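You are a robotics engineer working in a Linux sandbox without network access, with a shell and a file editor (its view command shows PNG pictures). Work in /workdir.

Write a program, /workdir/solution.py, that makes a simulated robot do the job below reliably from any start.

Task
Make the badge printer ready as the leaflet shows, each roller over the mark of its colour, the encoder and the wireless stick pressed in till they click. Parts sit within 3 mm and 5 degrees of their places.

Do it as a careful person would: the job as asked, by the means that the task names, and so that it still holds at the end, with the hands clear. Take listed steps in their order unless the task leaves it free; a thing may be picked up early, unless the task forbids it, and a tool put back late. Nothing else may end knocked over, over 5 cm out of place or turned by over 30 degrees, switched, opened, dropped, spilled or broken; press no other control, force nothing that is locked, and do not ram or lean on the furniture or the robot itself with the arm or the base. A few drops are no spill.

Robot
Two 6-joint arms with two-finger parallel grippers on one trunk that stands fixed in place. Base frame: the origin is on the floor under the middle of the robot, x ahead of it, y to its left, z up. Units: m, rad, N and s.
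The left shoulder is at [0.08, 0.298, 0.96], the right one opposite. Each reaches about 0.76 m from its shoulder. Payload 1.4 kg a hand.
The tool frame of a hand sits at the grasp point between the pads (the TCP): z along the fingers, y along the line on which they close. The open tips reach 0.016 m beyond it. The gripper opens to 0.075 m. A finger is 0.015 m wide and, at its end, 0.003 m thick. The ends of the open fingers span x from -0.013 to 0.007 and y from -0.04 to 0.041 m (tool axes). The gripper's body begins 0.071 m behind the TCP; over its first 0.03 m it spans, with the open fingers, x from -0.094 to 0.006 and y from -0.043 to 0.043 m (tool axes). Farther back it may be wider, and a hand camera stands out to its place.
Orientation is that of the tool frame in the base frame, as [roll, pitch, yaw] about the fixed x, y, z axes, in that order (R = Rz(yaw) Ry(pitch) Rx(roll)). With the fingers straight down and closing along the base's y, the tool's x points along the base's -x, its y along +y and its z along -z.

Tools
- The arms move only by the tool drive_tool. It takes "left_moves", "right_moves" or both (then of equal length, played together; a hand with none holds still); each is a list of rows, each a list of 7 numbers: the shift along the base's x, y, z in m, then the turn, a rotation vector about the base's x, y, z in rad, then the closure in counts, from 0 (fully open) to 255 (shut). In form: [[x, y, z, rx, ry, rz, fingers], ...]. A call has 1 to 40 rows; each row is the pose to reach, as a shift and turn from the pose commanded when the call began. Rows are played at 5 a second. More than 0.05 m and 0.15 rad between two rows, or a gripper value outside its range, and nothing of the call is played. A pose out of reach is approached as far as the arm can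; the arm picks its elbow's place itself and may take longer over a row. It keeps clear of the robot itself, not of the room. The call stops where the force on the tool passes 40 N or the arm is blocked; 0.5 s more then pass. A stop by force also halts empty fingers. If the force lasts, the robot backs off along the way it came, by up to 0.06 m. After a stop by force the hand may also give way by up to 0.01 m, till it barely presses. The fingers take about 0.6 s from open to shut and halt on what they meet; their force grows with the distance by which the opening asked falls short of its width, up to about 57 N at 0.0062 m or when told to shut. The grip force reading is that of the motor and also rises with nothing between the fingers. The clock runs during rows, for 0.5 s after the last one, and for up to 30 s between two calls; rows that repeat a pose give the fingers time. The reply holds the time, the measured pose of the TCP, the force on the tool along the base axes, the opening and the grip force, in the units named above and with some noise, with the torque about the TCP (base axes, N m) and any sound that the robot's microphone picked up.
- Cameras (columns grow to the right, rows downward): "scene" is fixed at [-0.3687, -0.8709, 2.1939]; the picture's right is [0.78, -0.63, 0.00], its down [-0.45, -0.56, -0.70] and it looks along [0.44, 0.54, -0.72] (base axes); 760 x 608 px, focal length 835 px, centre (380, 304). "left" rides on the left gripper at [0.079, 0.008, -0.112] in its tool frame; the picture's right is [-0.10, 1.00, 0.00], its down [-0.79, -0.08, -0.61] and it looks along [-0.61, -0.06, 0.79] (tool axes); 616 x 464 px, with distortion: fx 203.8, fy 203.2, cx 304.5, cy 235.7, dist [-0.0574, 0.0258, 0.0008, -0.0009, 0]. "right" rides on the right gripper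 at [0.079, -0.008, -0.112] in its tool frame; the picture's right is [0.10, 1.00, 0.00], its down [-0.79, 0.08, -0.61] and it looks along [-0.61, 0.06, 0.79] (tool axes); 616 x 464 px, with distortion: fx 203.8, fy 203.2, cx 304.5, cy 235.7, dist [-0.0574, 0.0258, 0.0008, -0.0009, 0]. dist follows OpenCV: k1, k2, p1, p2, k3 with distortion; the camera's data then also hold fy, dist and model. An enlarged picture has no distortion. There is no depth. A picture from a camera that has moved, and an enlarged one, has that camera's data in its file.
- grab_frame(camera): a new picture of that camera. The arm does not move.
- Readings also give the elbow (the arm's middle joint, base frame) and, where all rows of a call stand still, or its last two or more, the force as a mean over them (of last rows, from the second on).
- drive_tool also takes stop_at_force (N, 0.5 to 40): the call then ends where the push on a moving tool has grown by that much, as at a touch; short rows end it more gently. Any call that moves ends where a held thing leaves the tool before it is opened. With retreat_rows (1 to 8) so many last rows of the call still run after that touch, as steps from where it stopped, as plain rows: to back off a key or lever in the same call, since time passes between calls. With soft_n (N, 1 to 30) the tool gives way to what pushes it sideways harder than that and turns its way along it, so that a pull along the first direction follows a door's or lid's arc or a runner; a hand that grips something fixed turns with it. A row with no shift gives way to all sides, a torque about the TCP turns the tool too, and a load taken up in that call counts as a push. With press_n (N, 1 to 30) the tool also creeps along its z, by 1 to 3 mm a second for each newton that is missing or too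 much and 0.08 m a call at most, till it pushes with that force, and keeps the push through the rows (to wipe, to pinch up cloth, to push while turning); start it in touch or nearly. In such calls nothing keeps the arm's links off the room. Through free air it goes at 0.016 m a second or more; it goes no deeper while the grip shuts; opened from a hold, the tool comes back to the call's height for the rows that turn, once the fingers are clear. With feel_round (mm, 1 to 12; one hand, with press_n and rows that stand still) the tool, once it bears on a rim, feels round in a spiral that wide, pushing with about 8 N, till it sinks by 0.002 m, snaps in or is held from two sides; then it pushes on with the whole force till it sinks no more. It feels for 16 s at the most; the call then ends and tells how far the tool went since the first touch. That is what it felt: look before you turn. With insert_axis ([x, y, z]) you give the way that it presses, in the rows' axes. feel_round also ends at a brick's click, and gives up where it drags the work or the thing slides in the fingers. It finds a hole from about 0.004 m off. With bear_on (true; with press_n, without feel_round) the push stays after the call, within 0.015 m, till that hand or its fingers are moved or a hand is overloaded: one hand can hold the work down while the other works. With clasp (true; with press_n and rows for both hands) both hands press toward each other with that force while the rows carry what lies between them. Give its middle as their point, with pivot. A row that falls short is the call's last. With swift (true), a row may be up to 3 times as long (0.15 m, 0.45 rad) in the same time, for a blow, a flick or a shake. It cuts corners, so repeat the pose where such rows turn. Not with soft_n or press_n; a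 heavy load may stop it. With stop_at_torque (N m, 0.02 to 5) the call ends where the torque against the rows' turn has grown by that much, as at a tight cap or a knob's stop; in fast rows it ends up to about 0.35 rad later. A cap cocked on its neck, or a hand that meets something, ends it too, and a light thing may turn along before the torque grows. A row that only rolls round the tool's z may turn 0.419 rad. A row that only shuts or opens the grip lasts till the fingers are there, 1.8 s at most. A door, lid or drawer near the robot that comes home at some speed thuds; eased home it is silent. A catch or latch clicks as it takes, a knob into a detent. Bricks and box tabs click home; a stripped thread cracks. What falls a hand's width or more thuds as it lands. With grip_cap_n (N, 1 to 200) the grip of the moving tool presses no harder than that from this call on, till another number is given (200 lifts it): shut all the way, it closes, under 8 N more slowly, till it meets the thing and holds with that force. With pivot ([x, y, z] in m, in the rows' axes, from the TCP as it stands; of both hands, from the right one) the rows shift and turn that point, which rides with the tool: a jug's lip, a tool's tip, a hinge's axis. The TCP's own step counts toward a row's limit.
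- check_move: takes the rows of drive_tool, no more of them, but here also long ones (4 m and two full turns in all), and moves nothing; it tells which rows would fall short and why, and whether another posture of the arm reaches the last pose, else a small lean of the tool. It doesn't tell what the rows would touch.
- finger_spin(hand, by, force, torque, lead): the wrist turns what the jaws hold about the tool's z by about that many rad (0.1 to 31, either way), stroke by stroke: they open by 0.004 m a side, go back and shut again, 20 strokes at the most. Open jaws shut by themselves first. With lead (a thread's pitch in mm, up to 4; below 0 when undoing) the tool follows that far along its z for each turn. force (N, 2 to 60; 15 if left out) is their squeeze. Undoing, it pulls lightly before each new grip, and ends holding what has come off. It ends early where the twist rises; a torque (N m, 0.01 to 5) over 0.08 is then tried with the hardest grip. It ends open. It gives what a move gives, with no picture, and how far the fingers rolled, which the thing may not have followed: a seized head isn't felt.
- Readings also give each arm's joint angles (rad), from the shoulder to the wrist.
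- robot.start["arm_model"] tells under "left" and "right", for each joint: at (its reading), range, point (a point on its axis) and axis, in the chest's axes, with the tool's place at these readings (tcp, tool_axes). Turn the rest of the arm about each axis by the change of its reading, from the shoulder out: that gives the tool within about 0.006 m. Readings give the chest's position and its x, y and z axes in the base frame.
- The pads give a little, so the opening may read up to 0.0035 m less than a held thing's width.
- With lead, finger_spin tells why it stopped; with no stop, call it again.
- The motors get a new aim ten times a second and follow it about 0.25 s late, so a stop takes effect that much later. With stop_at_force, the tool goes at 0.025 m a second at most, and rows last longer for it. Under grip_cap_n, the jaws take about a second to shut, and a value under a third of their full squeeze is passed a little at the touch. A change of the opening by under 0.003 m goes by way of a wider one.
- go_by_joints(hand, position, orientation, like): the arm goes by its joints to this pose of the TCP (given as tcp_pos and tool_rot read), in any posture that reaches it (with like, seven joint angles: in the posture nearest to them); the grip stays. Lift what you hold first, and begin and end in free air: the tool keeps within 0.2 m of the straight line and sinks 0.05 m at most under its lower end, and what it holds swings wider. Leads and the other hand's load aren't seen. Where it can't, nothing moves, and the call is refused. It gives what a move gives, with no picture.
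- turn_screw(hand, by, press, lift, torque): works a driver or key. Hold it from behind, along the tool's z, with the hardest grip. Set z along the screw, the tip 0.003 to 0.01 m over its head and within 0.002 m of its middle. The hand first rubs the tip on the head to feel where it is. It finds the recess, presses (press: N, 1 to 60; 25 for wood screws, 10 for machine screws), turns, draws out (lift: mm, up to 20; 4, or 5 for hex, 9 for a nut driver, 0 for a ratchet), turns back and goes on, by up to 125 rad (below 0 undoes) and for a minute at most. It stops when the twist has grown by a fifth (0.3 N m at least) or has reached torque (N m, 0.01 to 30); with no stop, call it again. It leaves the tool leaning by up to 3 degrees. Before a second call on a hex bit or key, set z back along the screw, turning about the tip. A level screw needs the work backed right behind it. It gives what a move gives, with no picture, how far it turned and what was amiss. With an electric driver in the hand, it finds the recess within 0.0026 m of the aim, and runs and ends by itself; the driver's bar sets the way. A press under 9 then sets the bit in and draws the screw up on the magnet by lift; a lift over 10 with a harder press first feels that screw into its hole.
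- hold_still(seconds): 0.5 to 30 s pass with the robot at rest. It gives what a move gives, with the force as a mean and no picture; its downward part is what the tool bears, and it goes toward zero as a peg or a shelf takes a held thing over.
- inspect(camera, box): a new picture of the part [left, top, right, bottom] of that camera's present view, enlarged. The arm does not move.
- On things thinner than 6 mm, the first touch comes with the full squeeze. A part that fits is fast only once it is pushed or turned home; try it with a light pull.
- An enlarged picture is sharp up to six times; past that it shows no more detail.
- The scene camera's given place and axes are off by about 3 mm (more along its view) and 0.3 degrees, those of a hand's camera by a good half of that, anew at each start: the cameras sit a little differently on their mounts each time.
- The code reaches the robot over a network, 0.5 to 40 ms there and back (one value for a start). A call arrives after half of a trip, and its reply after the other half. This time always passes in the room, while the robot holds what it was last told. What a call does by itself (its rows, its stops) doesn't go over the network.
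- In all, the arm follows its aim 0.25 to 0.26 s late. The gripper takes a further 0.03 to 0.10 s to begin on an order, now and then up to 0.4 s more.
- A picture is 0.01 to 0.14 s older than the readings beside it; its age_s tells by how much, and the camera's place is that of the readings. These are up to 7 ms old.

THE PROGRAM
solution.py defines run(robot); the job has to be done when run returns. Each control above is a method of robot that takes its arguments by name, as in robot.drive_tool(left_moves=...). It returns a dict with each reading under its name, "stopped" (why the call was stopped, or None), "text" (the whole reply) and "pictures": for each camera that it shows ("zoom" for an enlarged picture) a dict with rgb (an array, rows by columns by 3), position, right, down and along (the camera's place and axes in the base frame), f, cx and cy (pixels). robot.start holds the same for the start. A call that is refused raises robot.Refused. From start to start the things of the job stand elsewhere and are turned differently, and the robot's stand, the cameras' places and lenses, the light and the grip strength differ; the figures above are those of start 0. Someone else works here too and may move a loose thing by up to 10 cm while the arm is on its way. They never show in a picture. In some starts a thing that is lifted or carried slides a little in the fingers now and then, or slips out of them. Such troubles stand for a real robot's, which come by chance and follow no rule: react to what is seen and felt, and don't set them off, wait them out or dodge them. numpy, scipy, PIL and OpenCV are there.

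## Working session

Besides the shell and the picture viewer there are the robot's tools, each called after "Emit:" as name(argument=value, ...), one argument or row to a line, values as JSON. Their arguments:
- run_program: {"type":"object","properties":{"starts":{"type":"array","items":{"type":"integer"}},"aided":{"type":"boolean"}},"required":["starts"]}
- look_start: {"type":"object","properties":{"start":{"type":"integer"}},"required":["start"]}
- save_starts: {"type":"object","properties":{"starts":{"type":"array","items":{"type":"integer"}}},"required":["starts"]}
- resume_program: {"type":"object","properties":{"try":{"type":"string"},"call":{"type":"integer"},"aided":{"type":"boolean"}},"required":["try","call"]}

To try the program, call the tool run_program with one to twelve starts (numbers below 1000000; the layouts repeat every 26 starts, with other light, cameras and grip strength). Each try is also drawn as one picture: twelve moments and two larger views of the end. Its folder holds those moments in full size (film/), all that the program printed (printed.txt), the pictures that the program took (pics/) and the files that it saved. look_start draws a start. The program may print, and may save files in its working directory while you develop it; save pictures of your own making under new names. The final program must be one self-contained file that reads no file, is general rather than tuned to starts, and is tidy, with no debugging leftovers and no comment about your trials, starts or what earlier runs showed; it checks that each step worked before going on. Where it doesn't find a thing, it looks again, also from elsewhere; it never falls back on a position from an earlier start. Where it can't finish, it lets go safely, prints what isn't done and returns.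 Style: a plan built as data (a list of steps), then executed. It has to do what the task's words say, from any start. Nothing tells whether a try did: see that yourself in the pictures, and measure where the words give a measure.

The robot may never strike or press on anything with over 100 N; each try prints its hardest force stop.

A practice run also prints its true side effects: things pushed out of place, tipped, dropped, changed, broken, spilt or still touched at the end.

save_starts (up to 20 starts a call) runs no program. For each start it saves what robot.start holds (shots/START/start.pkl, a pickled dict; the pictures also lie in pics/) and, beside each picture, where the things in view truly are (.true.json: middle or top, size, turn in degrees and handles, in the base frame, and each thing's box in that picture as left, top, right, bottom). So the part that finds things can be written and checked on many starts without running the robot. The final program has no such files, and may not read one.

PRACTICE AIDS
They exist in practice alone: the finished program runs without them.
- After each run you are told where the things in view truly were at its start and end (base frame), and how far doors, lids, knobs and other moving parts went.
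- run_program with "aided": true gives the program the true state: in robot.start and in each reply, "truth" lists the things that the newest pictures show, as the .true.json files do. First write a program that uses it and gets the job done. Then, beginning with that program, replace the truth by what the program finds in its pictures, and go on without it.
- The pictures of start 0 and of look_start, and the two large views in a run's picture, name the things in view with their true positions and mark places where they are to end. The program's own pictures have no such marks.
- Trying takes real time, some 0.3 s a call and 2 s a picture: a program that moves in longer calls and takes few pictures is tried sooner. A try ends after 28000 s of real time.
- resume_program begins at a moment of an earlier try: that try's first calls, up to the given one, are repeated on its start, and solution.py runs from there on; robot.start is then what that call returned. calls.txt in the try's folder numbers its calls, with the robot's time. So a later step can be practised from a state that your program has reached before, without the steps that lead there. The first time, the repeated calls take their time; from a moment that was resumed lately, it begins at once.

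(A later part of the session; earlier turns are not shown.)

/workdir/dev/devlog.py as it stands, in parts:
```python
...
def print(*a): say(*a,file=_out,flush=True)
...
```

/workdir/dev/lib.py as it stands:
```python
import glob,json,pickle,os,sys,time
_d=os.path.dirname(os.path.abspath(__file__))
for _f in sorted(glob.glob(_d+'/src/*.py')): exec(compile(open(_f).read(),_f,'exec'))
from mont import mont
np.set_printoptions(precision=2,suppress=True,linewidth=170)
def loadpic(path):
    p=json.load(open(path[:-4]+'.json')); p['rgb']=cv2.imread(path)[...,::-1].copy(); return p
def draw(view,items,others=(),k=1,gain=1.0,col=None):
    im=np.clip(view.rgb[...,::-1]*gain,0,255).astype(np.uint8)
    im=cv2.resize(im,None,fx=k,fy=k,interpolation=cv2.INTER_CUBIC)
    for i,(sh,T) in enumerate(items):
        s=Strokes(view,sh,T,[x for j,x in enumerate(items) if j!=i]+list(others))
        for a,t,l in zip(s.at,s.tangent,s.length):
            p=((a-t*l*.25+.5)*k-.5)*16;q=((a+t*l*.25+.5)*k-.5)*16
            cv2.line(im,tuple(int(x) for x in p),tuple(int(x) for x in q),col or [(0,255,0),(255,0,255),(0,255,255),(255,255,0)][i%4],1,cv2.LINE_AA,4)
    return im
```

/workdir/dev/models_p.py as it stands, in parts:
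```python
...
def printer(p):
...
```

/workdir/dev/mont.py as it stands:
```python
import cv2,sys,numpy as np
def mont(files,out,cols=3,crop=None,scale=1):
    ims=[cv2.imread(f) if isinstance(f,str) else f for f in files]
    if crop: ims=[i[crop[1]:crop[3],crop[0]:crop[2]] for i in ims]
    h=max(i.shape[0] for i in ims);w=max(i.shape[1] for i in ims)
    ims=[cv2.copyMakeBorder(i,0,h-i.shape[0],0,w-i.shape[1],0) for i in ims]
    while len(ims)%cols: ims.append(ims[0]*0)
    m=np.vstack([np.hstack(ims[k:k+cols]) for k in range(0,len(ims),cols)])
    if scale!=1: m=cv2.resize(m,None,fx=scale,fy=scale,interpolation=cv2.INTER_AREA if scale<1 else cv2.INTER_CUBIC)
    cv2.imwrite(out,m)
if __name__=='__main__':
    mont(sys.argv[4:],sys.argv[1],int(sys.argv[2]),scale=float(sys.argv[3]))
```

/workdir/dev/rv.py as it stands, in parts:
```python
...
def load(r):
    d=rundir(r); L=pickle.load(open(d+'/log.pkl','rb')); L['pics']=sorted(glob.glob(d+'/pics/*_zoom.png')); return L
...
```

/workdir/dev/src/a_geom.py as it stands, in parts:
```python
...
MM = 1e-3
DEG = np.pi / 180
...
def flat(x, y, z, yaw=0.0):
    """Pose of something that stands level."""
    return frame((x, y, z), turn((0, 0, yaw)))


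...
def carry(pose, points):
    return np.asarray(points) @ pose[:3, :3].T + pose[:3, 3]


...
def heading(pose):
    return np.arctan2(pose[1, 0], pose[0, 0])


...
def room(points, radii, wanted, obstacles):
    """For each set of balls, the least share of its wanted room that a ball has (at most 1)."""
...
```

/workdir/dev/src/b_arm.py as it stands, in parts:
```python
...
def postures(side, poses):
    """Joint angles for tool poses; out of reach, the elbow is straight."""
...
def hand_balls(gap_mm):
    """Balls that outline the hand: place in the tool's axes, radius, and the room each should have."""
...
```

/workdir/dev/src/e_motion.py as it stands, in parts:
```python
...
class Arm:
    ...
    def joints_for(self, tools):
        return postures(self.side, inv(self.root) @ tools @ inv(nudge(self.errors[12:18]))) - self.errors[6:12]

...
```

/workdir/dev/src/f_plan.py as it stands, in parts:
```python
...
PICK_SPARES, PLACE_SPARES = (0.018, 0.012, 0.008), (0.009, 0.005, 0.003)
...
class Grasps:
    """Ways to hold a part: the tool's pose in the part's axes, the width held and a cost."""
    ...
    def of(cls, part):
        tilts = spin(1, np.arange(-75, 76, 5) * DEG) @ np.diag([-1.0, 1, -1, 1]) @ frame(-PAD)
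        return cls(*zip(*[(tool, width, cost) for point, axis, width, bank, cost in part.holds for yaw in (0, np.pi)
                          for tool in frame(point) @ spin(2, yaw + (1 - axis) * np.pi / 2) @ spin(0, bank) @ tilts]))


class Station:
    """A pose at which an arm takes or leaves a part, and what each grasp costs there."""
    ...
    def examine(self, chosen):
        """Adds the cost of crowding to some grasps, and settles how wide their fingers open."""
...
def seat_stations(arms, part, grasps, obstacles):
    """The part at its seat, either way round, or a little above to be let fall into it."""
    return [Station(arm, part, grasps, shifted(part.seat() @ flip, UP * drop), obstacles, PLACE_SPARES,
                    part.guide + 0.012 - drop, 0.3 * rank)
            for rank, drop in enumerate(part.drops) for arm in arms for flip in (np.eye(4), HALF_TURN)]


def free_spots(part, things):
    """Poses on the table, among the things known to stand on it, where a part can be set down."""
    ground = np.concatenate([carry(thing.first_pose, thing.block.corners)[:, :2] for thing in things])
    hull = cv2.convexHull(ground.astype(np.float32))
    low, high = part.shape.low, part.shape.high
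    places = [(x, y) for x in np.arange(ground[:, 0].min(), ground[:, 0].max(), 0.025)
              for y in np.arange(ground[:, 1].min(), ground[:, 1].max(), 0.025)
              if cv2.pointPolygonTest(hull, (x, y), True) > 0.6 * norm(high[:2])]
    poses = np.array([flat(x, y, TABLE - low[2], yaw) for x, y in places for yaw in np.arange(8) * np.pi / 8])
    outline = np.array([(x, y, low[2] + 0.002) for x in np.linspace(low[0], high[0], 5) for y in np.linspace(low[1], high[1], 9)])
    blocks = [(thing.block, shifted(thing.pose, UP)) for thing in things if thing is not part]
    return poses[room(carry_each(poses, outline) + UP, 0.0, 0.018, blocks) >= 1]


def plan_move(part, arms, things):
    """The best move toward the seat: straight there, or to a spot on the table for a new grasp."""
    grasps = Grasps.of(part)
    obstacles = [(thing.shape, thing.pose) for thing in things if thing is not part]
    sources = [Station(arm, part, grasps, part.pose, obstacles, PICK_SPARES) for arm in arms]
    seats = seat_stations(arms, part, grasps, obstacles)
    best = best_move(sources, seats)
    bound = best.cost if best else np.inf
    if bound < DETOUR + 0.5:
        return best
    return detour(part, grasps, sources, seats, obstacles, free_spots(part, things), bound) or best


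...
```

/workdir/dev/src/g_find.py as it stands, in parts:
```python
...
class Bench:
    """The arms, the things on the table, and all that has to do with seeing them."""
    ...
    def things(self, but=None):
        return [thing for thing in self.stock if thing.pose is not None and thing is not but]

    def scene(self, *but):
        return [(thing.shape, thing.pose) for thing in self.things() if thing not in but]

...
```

```bash
cd /workdir/dev; python - <<'P'
def sub(path, a, b):
    s=open(path).read(); assert s.count(a)==1,(path,a); open(path,'w').write(s.replace(a,b))
f='src/f_plan.py'
sub(f,'''def free_spots(part, things):
    """Poses on the table, among the things known to stand on it, where a part can be set down."""
    ground = np.concatenate([carry(thing.first_pose, thing.block.corners)[:, :2] for thing in things])
''','''def free_spots(part, things, ground):
    """Poses among some points known to be on the table where a part can be set down."""
''')
sub(f,'def plan_move(part, arms, things):','def plan_move(part, arms, things, ground):')
sub(f,'free_spots(part, things), bound)','free_spots(part, things, ground), bound)')
P
cat > sim.py <<'P'
from lib import *
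D=os.path.dirname(os.path.abspath(__file__)) if '__file__' in globals() else '.'
LAY={int(k):v for k,v in json.load(open('/workdir/dev/layouts.json')).items()}
LAY[4].update({'badge printer':dict(centre=[0.58,0.13,.79],yaw=-90),'stick stand':dict(LAY[4]['wireless stick'])})
LAY[8].update({'badge printer':dict(centre=[0.53,0.18,.79],yaw=-90)})
LF={int(k):v for k,v in json.load(open('/workdir/dev/leaflets.json')).items()}
NAMES={'feed roller':'feed roller','cleaning roller':'cleaning roller','encoder':'card encoder','ribbon cassette':'ribbon cassette','hood':'printer hood','hopper':'card hopper','card stack':'blank card stack','card weight':'card weight','hopper lid':'hopper lid','catcher':'card catcher','wireless stick':'wireless stick','printer':'badge printer','roller rest':'roller rest','stick stand':'stick stand'}
class R:
    def __init__(s,n): s.start=pickle.load(open('/workdir/shots/%d/start.pkl'%n,'rb'))
def world(s):
    L=LAY[s%26]; b=Bench(R(s))
    for t in b.stock:
        if t.name=='leaflet': x,y,a=LF[s%26]; t.pose=b.printer.pose@flat(x*MM,y*MM,0,a*DEG); continue
        e=L[NAMES[t.name]]; c=e['centre']
        t.pose=flat(c[0],c[1],{'feed roller':.757,'cleaning roller':.757,'wireless stick':.75}.get(t.name,.74),(e['yaw']+90)*DEG)
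    b.ground=np.concatenate([carry(t.pose,t.block.corners)[:,:2] for t in b.things()])
    return b
def descr(m,pose):
    T=pose@m.grasp; q=postures(m.arm.side,T)
    return 't%d/b%d'%(np.arccos(-T[2,2])/DEG+.5,q[2]/DEG)
if __name__=='__main__':
  for s in [int(a) for a in sys.argv[1:]] or range(20):
    b=world(s); t0=time.time(); out=[]
    for p in b.parts.values():
        seat=p.seat(); o=p.name.split()[-1][:4]+':'
        for leg in range(3):
            m=plan_move(p,b.arms,b.things(),b.ground)
            if m is None: o+='FAIL'; break
            p.pose=m.target.pose; seated=norm(p.pose[:2,3]-seat[:2,3])<.002; drop=p.pose[2,3]-seat[2,3] if seated else 0
            o+='%s%.1f w%d %s>%s'%(m.arm.name[0].upper(),m.cost,m.width/MM+.5,descr(m,m.source.pose),descr(m,m.target.pose))+(' d%d'%(drop/MM+.5) if drop>1e-4 else '')+(' bank%d'%round(np.arcsin(m.grasp[2,1])/DEG) if abs(m.grasp[2,1])>.01 else '')
            if seated: break
            o+=' + '
        if m is None or m.cost>3.5 or leg: out.append(o)
        p.pose=seat
    print(s,'P(%.2f,%.2f)'%tuple(b.printer.pose[:2,3]),'%.0fs'%(time.time()-t0),' | '.join(out),flush=True)
P
export OMP_NUM_THREADS=1; (python sim.py 0 1 2 3 4 5 6 7 8 9 > o1.txt 2>&1 & python sim.py 10 11 12 13 14 15 16 17 18 19 >o2.txt 2>&1; wait); cat o1.txt o2.txt
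```

```text
0 P(0.53,0.23) 5s hopp:L5.1 w60 t30/b21>t30/b47 | weig:R0.0 w28 t0/b81>t0/b80 + L0.3 w28 t25/b50>t25/b58 | catc:R1.1 w60 t30/b44>t30/b82 + L0.0 w60 t0/b55>t0/b52
1 P(0.53,0.18) 3s catc:R0.0 w60 t10/b52>t10/b99 + L0.0 w60 t0/b51>t0/b50
2 P(0.58,0.03) 10s hood:L4.3 w14 t70/b78>t70/b42 | catc:R1.0 w3 t30/b45>t30/b98 + L0.8 w3 t20/b66>t20/b44
3 P(0.58,0.03) 10s hopp:FAIL | stac:R3.9 w54 t31/b122>t31/b35 d19 bank-8 | catc:R0.3 w60 t20/b45>t20/b90 + L0.8 w3 t25/b52>t25/b55
4 P(0.58,0.13) 8s hood:L0.4 w14 t30/b54>t30/b60 + L0.8 w56 t30/b57>t30/b48 | stac:R6.4 w54 t50/b132>t50/b37 d24 bank-8 | catc:R0.3 w60 t25/b51>t25/b74 + L0.7 w3 t20/b51>t20/b49
5 P(0.58,0.13) 8s hood:L3.6 w56 t65/b41>t65/b99 | stac:R5.2 w54 t50/b112>t50/b37 d24 bank-8 | catc:R3.0 w60 t50/b39>t50/b89 + L0.7 w3 t20/b51>t20/b49
6 P(0.53,0.23) 18s hopp:R4.1 w60 t60/b32>t60/b51 | stac:R0.0 w54 t5/b47>t5/b61 + L1.2 w54 t30/b51>t30/b43 d24 | catc:R0.0 w60 t5/b50>t5/b79 + L0.0 w60 t0/b56>t0/b52
7 P(0.58,-0.07) 7s roll:L0.1 w16 t0/b51>t0/b46 + R0.9 w16 t30/b98>t30/b49 | cass:L4.2 w29 t45/b106>t45/b44 d3 | stac:FAIL | catc:R1.0 w60 t35/b43>t35/b99 + L1.6 w3 t35/b41>t35/b61
8 P(0.53,0.18) 13s stac:FAIL | catc:R0.4 w60 t30/b55>t30/b105 + L0.0 w60 t0/b51>t0/b51
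9 P(0.58,0.03) 9s hood:L4.3 w14 t70/b103>t70/b42 | catc:R3.2 w60 t55/b44>t55/b94 + L0.8 w3 t25/b55>t25/b55
10 P(0.58,0.13) 8s stac:R6.3 w54 t36/b59>t36/b36 d24 bank8 | catc:R0.8 w3 t25/b50>t25/b90 + L0.7 w3 t20/b53>t20/b49
11 P(0.58,0.23) 12s enco:FAIL | hopp:R3.8 w2 t50/b102>t50/b34 | stac:L7.2 w54 t45/b50>t45/b32 d36 bank4 | weig:R0.7 w10 t30/b44>t30/b77 + L0.8 w28 t30/b51>t30/b47
12 P(0.58,0.03) 10s hood:L4.3 w14 t70/b58>t70/b42 | weig:FAIL | catc:R0.3 w60 t25/b47>t25/b91 + L0.8 w3 t25/b52>t25/b55
13 P(0.53,0.18) 14s hood:L4.4 w56 t70/b36>t70/b120 | catc:R0.2 w60 t20/b47>t20/b107 + L0.0 w60 t0/b52>t0/b50
14 P(0.53,0.18) 15s catc:R1.1 w60 t30/b44>t30/b102 + L0.0 w60 t0/b56>t0/b51
15 P(0.63,0.08) 4s cass:L4.7 w29 t50/b55>t50/b48 d3 | hood:FAIL | stac:FAIL | catc:FAIL
16 P(0.63,0.13) 4s cass:L4.1 w29 t40/b80>t40/b39 d3 | hood:L4.4 w14 t55/b41>t55/b50 + L1.7 w56 t40/b92>t40/b47 | hopp:R5.2 w60 t50/b50>t50/b25 + R2.6 w2 t45/b84>t45/b43 | stac:FAIL | catc:R0.1 w60 t15/b52>t15/b61 + L1.0 w3 t30/b51>t30/b46
17 P(0.53,0.13) 2s catc:R2.4 w3 t45/b46>t45/b72 + L0.0 w60 t0/b52>t0/b52
18 P(0.58,0.13) 7s stac:R5.9 w54 t46/b88>t46/b30 d24 bank-8 | catc:R2.3 w3 t45/b44>t45/b114 + L0.8 w3 t20/b55>t20/b49
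19 P(0.48,0.28) 3s hood:L6.4 w56 t70/b35>t70/b138 | catc:FAIL
```

```bash
cd /workdir/dev; cat > t16.py <<'P'
from sim import *
def upto(s,name):
    b=world(s)
    for p in b.parts.values():
        if p.name.endswith(name): return b,p
        p.pose=p.seat()
def show(s,name):
    b,p=upto(s,name); g=Grasps.of(p); ob=b.scene(p)
    print(s,p.name,'at',p.pose[:2,3],'yaw %.0f'%(heading(p.pose)/DEG),'seat',p.seat()[:3,3])
    for arm in b.arms:
        for tag,st in [('pick',Station(arm,p,g,p.pose,ob,PICK_SPARES))]+[('place%d'%(1000*(st.pose[2,3]-p.seat()[2,3])+.5),st) for st in seat_stations([arm],p,g,ob)[::2]]:
            e=st.costs.copy(); ks=np.flatnonzero(np.isfinite(e))
            if not len(ks): continue
            st.examine(ks); c=st.costs
            k=np.argmin(c if np.isfinite(c).any() else e); T=st.pose@g.tools[k]
            print('  ',arm.name,tag,'n reach',len(ks),'min %.2f'%e.min(),'n ok',np.isfinite(c).sum(),'min %.2f'%c.min(),'tilt',round(np.arccos(-T[2,2])/DEG),'w%d'%(g.widths[k]/MM),np.round(postures(arm.side,T)/DEG),end='')
            if not np.isfinite(c).any():
                r=np.array([arm.room(arm.joints_for(st.pose@g.tools[k])[None],min(g.widths[k]+st.spares[-1],.075),st.obstacles)[0] for k in ks])
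                k=ks[r.argmax()]; T=st.pose@g.tools[k]; bl=hand_balls(round(min(g.widths[k]+st.spares[-1],.075)/MM)); sh=room(carry(T,bl[:,:3])[:,None],bl[:,3:4],bl[:,4:5],st.obstacles)
                print('  best room %.2f'%r.max(),'tilt',round(np.arccos(-T[2,2])/DEG),'w%d'%(g.widths[k]/MM),'ball',np.round(bl[sh.argmin()]/MM)[:3],'at',np.round(carry(T,bl[sh.argmin(),:3])/MM),end='')
            print()
if __name__=='__main__':
  for a in sys.argv[1:]:
    s,n=a.split(':'); show(int(s),n)
P
python t16.py 3:hopper 7:stack 8:stack 11:encoder 12:weight 15:hood 15:stack 15:catcher 16:stack 19:catcher 19:hood; python - <<'P'
import pickle,numpy as np
s=pickle.load(open('/workdir/shots/0/start.pkl','rb'))
for j in s['arm_model']['left']['joints'] if isinstance(s['arm_model']['left'],dict) and 'joints' in s['arm_model']['left'] else [s['arm_model']['left']]: print(j)
P
```

```text
3 hopper at [ 0.79 -0.3 ] yaw -171 seat [ 0.58 -0.1   0.8 ]
   left place0 n reach 33 min 1.09 n ok 8 min 2.08 tilt 75 w2 [-52.  68.  45.   1. -50. -18.]
   right pick n reach 19 min 1.77 n ok 0 min inf tilt 65 w2 [ 2. 73. 43. -1. -7. -3.]  best room -0.08 tilt 65 w2 ball [ 6.  6. -3.] at [ 765. -348.  780.]
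   right place0 n reach 99 min 0.14 n ok 68 min 0.14 tilt 25 w2 [18. 48. 52. 55.  8. 16.]
7 card stack at [ 0.72 -0.17] yaw -8 seat [ 0.58 -0.2   0.81]
   left place19 n reach 2 min 4.12 n ok 0 min inf tilt 75 w54 [-32.  78.  25.  11.  52.  32.]  best room -3.85 tilt 75 w54 ball [  35.    0. -121.] at [580. -37. 840.]
   left place24 n reach 2 min 4.42 n ok 0 min inf tilt 75 w54 [-32.  78.  25.  12.  52.  32.]  best room -3.29 tilt 75 w54 ball [  60.    0. -121.] at [583. -31. 821.]
   left place30 n reach 2 min 4.72 n ok 0 min inf tilt 75 w54 [-32.  77.  25.  13.  52.  32.]  best room -4.04 tilt 75 w54 ball [  60.    0. -121.] at [583. -31. 827.]
   left place36 n reach 2 min 5.02 n ok 0 min inf tilt 75 w54 [-32.  76.  25.  13.  52.  32.]  best room -4.68 tilt 75 w54 ball [  60.    0. -121.] at [585. -31. 834.]
   left place42 n reach 2 min 5.32 n ok 0 min inf tilt 75 w54 [-32.  76.  25.  14.  52.  32.]  best room -3.93 tilt 75 w54 ball [  60.    0. -121.] at [585. -31. 840.]
   right place19 n reach 568 min 0.07 n ok 187 min 0.20 tilt 12 w54 [ 7. 50. 50. 68.  1. 97.]
   right place24 n reach 568 min 0.37 n ok 298 min 0.49 tilt 12 w54 [ 7. 50. 49. 69.  1. 97.]
   right place30 n reach 568 min 0.67 n ok 314 min 0.79 tilt 12 w54 [ 7. 50. 48. 70.  1. 97.]
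   right place36 n reach 568 min 0.97 n ok 314 min 1.04 tilt 12 w54 [ 7. 50. 47. 71.  1. 97.]
   right place42 n reach 568 min 1.27 n ok 318 min 1.28 tilt 16 w54 [ 3. 49. 49. 70. -9. 93.]
8 card stack at [ 0.79 -0.16] yaw 29 seat [0.53 0.05 0.81]
   left place19 n reach 1052 min 0.09 n ok 77 min 0.14 tilt 23 w54 [-28.  49.  52.  59.  12.  62.]
   left place24 n reach 1052 min 0.39 n ok 143 min 0.44 tilt 23 w54 [-28.  48.  52.  60.  12.  62.]
   left place30 n reach 1052 min 0.69 n ok 182 min 0.74 tilt 23 w54 [-28.  48.  51.  61.  12.  62.]
   left place36 n reach 1052 min 0.99 n ok 213 min 1.04 tilt 23 w54 [-28.  48.  50.  62.  12.  62.]
   left place42 n reach 1052 min 1.29 n ok 250 min 1.33 tilt 23 w54 [-28.  47.  50.  63.  12.  62.]
   right place19 n reach 353 min 0.43 n ok 193 min 0.87 tilt 37 w54 [ 33.  54.  46.  50. -23. -55.]
   right place24 n reach 353 min 0.73 n ok 263 min 1.07 tilt 37 w54 [ 33.  54.  45.  51. -23. -55.]
   right place30 n reach 353 min 1.03 n ok 271 min 1.37 tilt 37 w54 [ 33.  54.  44.  52. -23. -55.]
   right place36 n reach 353 min 1.33 n ok 271 min 1.62 tilt 37 w54 [ 33.  53.  43.  54. -23. -55.]
   right place42 n reach 353 min 1.63 n ok 275 min 1.82 tilt 37 w54 [ 33.  52.  44.  54. -23. -55.]
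11 encoder at [0.69 0.33] yaw 51 seat [0.58 0.23 0.8 ]
   left pick n reach 26 min 1.28 n ok 0 min inf tilt 55 w30 [11. 68. 47. 22. 39. 35.]  best room -1.60 tilt 45 w30 ball [  86.   -9. -121.] at [561. 420. 792.]
   left place0 n reach 26 min 0.14 n ok 12 min 1.61 tilt 20 w18 [-8. 54. 46. 60. -3. -7.]
   left place3 n reach 26 min 0.44 n ok 22 min 1.18 tilt 25 w18 [-8. 48. 57. 50. -3. -7.]
12 card weight at [ 0.72 -0.2 ] yaw -130 seat [ 0.58 -0.1   0.83]
   left place0 n reach 7 min 1.71 n ok 0 min inf tilt 65 w28 [-47.  62.  48.  14. -41. -24.]  best room 0.16 tilt 55 w28 ball [  6.  17. -19.] at [553. -84. 855.]
   left place6 n reach 7 min 2.01 n ok 3 min 2.31 tilt 60 w28 [-46.  63.  40.  27. -38. -27.]
   left place12 n reach 7 min 2.31 n ok 5 min 2.31 tilt 65 w28 [-47.  61.  47.  16. -41. -24.]
   right pick n reach 8 min 1.96 n ok 0 min inf tilt 70 w28 [ -2.  77.  43.   1. -48. -24.]  best room -1.70 tilt 55 w28 ball [  86.   -9. -121.] at [ 623. -331.  763.]
   right place0 n reach 25 min 0.40 n ok 12 min 0.40 tilt 30 w28 [23. 52. 48. 53. 11. 20.]
   right place6 n reach 25 min 0.70 n ok 15 min 0.70 tilt 30 w28 [23. 51. 47. 54. 11. 20.]
   right place12 n reach 25 min 1.00 n ok 18 min 1.00 tilt 30 w28 [23. 51. 46. 55. 11. 20.]
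15 hood at [0.82 0.41] yaw -33 seat [0.63 0.08 0.8 ]
   left place0 n reach 8 min 1.07 n ok 8 min 1.07 tilt 50 w56 [-25.  48.  58.  28. -19. -17.]
   right place0 n reach 3 min 2.07 n ok 3 min 2.07 tilt 75 w56 [43. 63. 48. -1. 41. 13.]
15 card stack at [ 0.57 -0.21] yaw -66 seat [ 0.63 -0.05  0.81]
   left place19 n reach 12 min 3.24 n ok 0 min inf tilt 75 w54 [-17.  73.  31.  23.  66.  48.]  best room -3.85 tilt 75 w54 ball [  35.    0. -121.] at [630.  90. 840.]
   left place24 n reach 12 min 3.54 n ok 0 min inf tilt 75 w54 [-17.  73.  31.  24.  66.  48.]  best room -3.29 tilt 75 w54 ball [  60.    0. -121.] at [633.  96. 821.]
   left place30 n reach 12 min 3.84 n ok 0 min inf tilt 75 w54 [-17.  72.  31.  24.  66.  48.]  best room -3.90 tilt 70 w54 ball [  60.    0. -121.] at [632.  98. 840.]
   left place36 n reach 12 min 4.14 n ok 0 min inf tilt 75 w54 [-17.  72.  31.  25.  66.  48.]  best room -4.20 tilt 70 w54 ball [  86.    9. -121.] at [646. 107. 824.]
   left place42 n reach 12 min 4.44 n ok 0 min inf tilt 75 w54 [-17.  71.  31.  26.  66.  48.]  best room -3.93 tilt 75 w54 ball [  60.    0. -121.] at [635.  91. 840.]
   right pick n reach 682 min 0.03 n ok 485 min 0.03 tilt 11 w54 [ 12.  59.  50.  60.   2. -13.]
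   right place19 n reach 37 min 2.80 n ok 9 min 4.18 tilt 75 w54 [ 10.  70.  35.  34. -71. -60.]
   right place24 n reach 37 min 3.10 n ok 19 min 4.48 tilt 75 w54 [ 10.  70.  35.  35. -71. -60.]
   right place30 n reach 37 min 3.40 n ok 19 min 4.78 tilt 75 w54 [ 10.  69.  35.  36. -71. -60.]
   right place36 n reach 37 min 3.70 n ok 19 min 5.08 tilt 75 w54 [ 10.  69.  34.  36. -71. -60.]
   right place42 n reach 37 min 4.00 n ok 20 min 4.57 tilt 70 w54 [ 11.  68.  30.  46. -66. -64.]
15 catcher at [ 0.81 -0.27] yaw 30 seat [0.63 0.21 0.8 ]
   left place0 n reach 64 min 0.20 n ok 30 min 0.20 tilt 30 w2 [-5. 51. 53. 45. -2. -4.]
   right pick n reach 5 min 2.64 n ok 0 min inf tilt 75 w2 [ -2.  83.  35. -11. -30.  -9.]  best room -2.10 tilt 65 w2 ball [  86.   -9. -121.] at [ 643. -322.  737.]
16 card stack at [ 0.72 -0.27] yaw 146 seat [ 0.63 -0.    0.81]
   left place19 n reach 28 min 2.80 n ok 0 min inf tilt 75 w54 [-12.  70.  35.  30.  69.  56.]  best room -3.77 tilt 66 w54 ball [  86.    9. -121.] at [643. 154. 820.]
   left place24 n reach 28 min 3.10 n ok 0 min inf tilt 75 w54 [-12.  70.  35.  30.  69.  56.]  best room -3.29 tilt 75 w54 ball [  60.    0. -121.] at [633. 141. 821.]
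   left place30 n reach 28 min 3.40 n ok 0 min inf tilt 75 w54 [-12.  69.  35.  31.  69.  56.]  best room -3.90 tilt 70 w54 ball [  60.    0. -121.] at [632. 143. 840.]
   left place36 n reach 28 min 3.70 n ok 0 min inf tilt 75 w54 [-12.  69.  35.  32.  69.  56.]  best room -4.08 tilt 66 w54 ball [  86.   -9. -121.] at [626. 182. 833.]
   left place42 n reach 28 min 4.00 n ok 0 min inf tilt 75 w54 [-12.  68.  34.  33.  69.  56.]  best room -3.93 tilt 75 w54 ball [  60.    0. -121.] at [635. 141. 840.]
   right pick n reach 108 min 1.72 n ok 15 min 3.96 tilt 56 w54 [ -8.  74.  35.  31. -43. -54.]
   right place19 n reach 28 min 2.80 n ok 7 min 4.30 tilt 75 w54 [ 15.  72.  34.  25. -67. -51.]
   right place24 n reach 28 min 3.10 n ok 14 min 4.60 tilt 75 w54 [ 15.  71.  34.  25. -67. -51.]
   right place30 n reach 28 min 3.40 n ok 14 min 4.90 tilt 75 w54 [ 15.  71.  33.  26. -67. -51.]
   right place36 n reach 28 min 3.70 n ok 14 min 5.20 tilt 75 w54 [ 15.  70.  33.  27. -67. -51.]
   right place42 n reach 28 min 4.00 n ok 15 min 4.95 tilt 70 w54 [ 16.  70.  27.  39. -62. -55.]
19 catcher at [ 0.74 -0.05] yaw 13 seat [0.48 0.41 0.8 ]
   left place0 n reach 723 min 0.00 n ok 310 min 0.00 tilt 0 w60 [ 20.  45.  62.  73.  -0. -70.]
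   right pick n reach 21 min 1.72 n ok 0 min inf tilt 65 w2 [17. 75. 44. -4.  4.  2.]  best room -0.17 tilt 55 w2 ball [ 6.  6. -3.] at [718. -97. 762.]
19 hood at [0.63 0.68] yaw 75 seat [0.48 0.28 0.8 ]
   left pick n reach 8 min 2.19 n ok 8 min 2.31 tilt 75 w56 [ 23.  73.  41.  -1. -50. -18.]
   left place0 n reach 107 min 0.02 n ok 107 min 0.02 tilt 10 w56 [-3. 35. 65. 69. -0. -3.]
   right place0 n reach 2 min 3.74 n ok 2 min 3.88 tilt 75 w14 [ 44.  72.  31.   9. -44. -15.]
{'at': [0.08325, -0.02269, 0.0, 1.83574, 1.32226, 1.55631, 0.07959], 'range': [[-2.58309, 3.01942], [-1.53589, 2.05949], [0.0, 0.0], [0.03491, 3.05433], [-1.53589, 1.53589], [0.03491, 3.10669], [-2.05949, 2.05949]], 'point': [[0.06, 0.3, -0.0409], [0.0799, 0.2983, 0.0], [0.0799, 0.2983, 0.0], [0.0739, 0.2988, 0.2639], [0.3253, 0.2778, 0.2634], [0.3651, 0.2745, 0.1897], [0.326, 0.2773, 0.1541]], 'axis': [[0.0, 0.0, -1.0], [0.0831, 0.9965, 0.0], [0.0, 0.0, 0.0], [0.0831, 0.9965, 0.0], [0.0831, 0.9965, 0.0], [0.9965, -0.0831, 0.0063], [-0.0051, 0.015, 0.9999]], 'slides': [False, False, False, False, False, False, False], 'tcp': [0.2826, 0.2755, 0.0229], 'tool_axes': [[-1.0, 0.0036, -0.0051], [0.0037, 0.9999, -0.015], [0.0051, -0.015, -0.9999]]}
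```

```bash
cd /workdir/dev; grep -A400 "PLAN card stack" ../runs/012_start5/log.txt | grep -E "PLAN|card stack|fingers|REL|DONE|TROUBLE" | head -24 | cut -c1-200; grep -h '!!' ../runs/01*/log.txt | sed 's/[0-9.]\+/#/g' | sort | uniq -c | sort -rn | head
```

```text
PLAN card stack right cost4.1 w54 gaps 72 63 tilt46 q[ 12  36 109  -8 -20 -31] -> tilt45 q[ 23  62  33  57 -38 -60] to [580.94  -0.85 828.81] calls 136 5.9s
    pic69 card stack q0.79 n70 d[0.6 -3.2 -1.2 -0.1 0.0 0.3] sd[1.7 1.8 1.3 0.3 0.3 0.7] 0.0s
    pic70 card stack q0.77 n80 d[-1.3 0.0 1.0 -0.1 0.0 -0.1] sd[0.8 0.7 0.7 0.2 0.2 0.2] 0.1s
  fingers 0.0 -> 54.7
  r p28 dq[10.4 31.8 -87.6 70.0 -17.7 -29.1] miss[0.3 0.6 -0.4 0.5 0.9 0.2] mm[-1.7 0.2 -5.2] F[2.0 0.7 -0.3] gap54.7 t414 REL[-1.4 0.1 68.9 0.8 1.4 179.8]
    pic71 card stack q0.59 n34 d[-0.4 -1.4 0.2 -0.3 -0.0 -0.2] sd[0.9 1.6 1.5 2.0 1.2 1.2] 0.0s
    pic71 card stack q0.59 n34 d[-0.4 -1.4 0.1 -0.3 -0.0 -0.2] sd[1.0 4.4 4.0 6.9 1.2 1.5] 0.0s
  r p8 dq[-0.2 -1.8 6.7 -5.2 -0.9 -0.9] miss[0.1 -0.5 0.9 -0.5 0.5 -0.0] mm[-0.5 -0.4 -0.5] F[-4.4 -1.3 -2.3] gap54.7 t417 REL[-0.2 -0.7 54.6 -0.4 0.6 179.9]
    pic72 card stack q0.58 n33 d[-0.0 -0.0 -0.0 -0.0 0.0 -0.0] sd[0.2 0.3 0.3 0.5 0.3 0.3] 0.1s
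    pic72 card stack q0.57 n33 d[-0.0 -0.1 -0.0 -0.1 0.0 -0.1] sd[1.0 4.4 4.0 6.9 1.2 1.5] 0.1s
  r p5 dq[0.0 0.0 0.0 0.0 -0.4 0.0] miss[0.0 0.0 -0.3 0.2 0.3 0.0] mm[1.0 -0.4 1.3] F[3.6 1.0 0.0] gap54.7 t419 REL[1.2 -0.8 56.5 -0.7 0.3 179.9]
  r p5 dq[0.0 0.2 0.0 0.0 -0.3 0.0] miss[-0.0 -0.2 0.2 -0.1 0.3 0.0] mm[0.6 -1.0 1.0] F[0.8 0.0 -1.7] gap54.7 t420 REL[1.0 -1.3 55.5 -0.6 0.4 179.8]
  r p5 dq[0.0 0.0 0.0 0.0 -0.4 0.0] miss[-0.0 -0.1 0.1 0.0 -0.3 0.0] mm[-0.6 0.6 0.6] F[0.3 0.5 -1.4] gap54.7 t422 REL[-0.4 0.5 56.6 0.1 0.6 -179.8]
  r p5 dq[0.0 0.0 0.0 0.0 0.3 0.0] miss[0.0 -0.1 0.9 -0.4 0.0 0.0] mm[-1.4 -0.6 -3.7] F[-1.0 0.0 -0.1] gap54.7 t424 REL[-1.4 -0.9 52.6 -0.2 -0.1 -180.0]
    pic73 card stack q0.59 n34 d[-0.1 -0.0 0.0 -0.0 0.0 0.0] sd[0.2 0.3 0.3 0.5 0.3 0.3] 0.0s
    pic73 card stack q0.59 n34 d[-0.1 -0.1 0.0 -0.0 0.1 -0.1] sd[1.0 4.4 4.0 6.9 1.2 1.5] 0.0s
  r p5 dq[0.0 0.0 0.0 -0.3 -0.2 0.0] miss[0.0 0.0 -0.2 -0.2 0.2 0.0] mm[1.4 0.3 1.2] F[-0.1 1.0 -2.1] gap54.7 t425 REL[1.8 0.1 55.1 1.0 0.3 -180.0]
  r p5 dq[0.0 0.0 0.0 0.3 0.0 0.3] miss[-0.0 -0.0 0.5 0.1 -0.0 0.1] mm[-1.8 -1.0 -2.6] F[2.0 0.6 -0.7] gap54.7 t427 REL[-1.7 -1.5 52.0 0.6 0.1 179.8]
  r p5 dq[0.0 0.0 0.0 -0.6 -0.1 0.0] miss[-0.0 0.2 -0.2 -0.0 -0.1 0.0] mm[0.4 0.4 -0.8] F[4.0 1.2 -1.3] gap54.7 t428 REL[0.6 0.3 52.2 -0.1 -0.6 179.9]
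  r p5 dq[0.0 -0.3 0.0 0.3 0.0 -0.4] miss[0.0 -0.6 0.6 -0.3 0.0 -0.1] mm[-0.0 -0.0 2.7] F[-1.9 -0.8 -1.6] gap54.7 t430 REL[0.2 -0.0 57.6 1.0 0.7 -179.8]
    pic74 card stack q0.59 n34 d[-0.0 -0.0 -0.0 -0.0 0.0 -0.0] sd[0.2 0.3 0.3 0.5 0.3 0.3] 0.0s
    pic74 card stack q0.60 n34 d[-0.1 -0.1 -0.0 -0.0 0.1 -0.1] sd[1.0 4.4 4.0 6.9 1.2 1.5] 0.0s
  r p5 dq[0.0 0.0 0.0 0.0 0.1 0.0] miss[0.0 0.0 -0.1 0.2 0.0 -0.1] mm[-0.2 -0.1 0.4] F[3.2 0.5 -0.6] gap54.7 t432 REL[0.0 -0.5 58.2 1.1 0.5 -179.9]
    pic75 card stack q0.57 n33 d[-0.0 -0.0 -0.0 0.0 0.0 -0.0] sd[0.2 0.3 0.3 0.5 0.3 0.3] 0.0s
     45    !! None ['stops so far: #, the hardest at # N']
      6    !! None ['heard: snap']
      4    !! stopped in row # (left hand): it sank and bears again, or is held from two sides; the commanded pose is now the measured one ['the left tool went since the first touch: [#, -#, -#]', 'stopped in row # (left hand): it sank and bears again, or is held from two sides; the commanded pose is now the measured one']
      4    !! None ['the left tool went since the first touch: [-#, -#, -#]']
      3    !! stopped in row # (left hand): it sank and bears again, or is held from two sides; the commanded pose is now the measured one ['the left tool went since the first touch: [#, #, -#]', 'stopped in row # (left hand): it sank and bears again, or is held from two sides; the commanded pose is now the measured one']
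      2    !! None ['the left tool went since the first touch: [#, #, -#]']
      1    !! stopped in row # (left hand): the force on the tool passed its limit at # N (the readings are from after the stop); the commanded pose is now the measured one ['stops so far: #, the hardest at # N', 'stopped in row # (left hand): the force on the tool passed its limit at # N (the readings are from after the stop); the commanded pose is now the measured one']
      1    !! stopped in row # (left hand): it sank and bears again, or is held from two sides; the commanded pose is now the measured one ['the left tool went since the first touch: [-#, -#, -#]', 'heard: snap', 'stopped in row # (left hand): it sank and bears again, or is held from two sides; the commanded pose is now the measured one']
      1    !! None ['the left tool went since the first touch: [-#, -#, #]']
      1    !! None ['the left tool went since the first touch: [-#, #, -#]']
```

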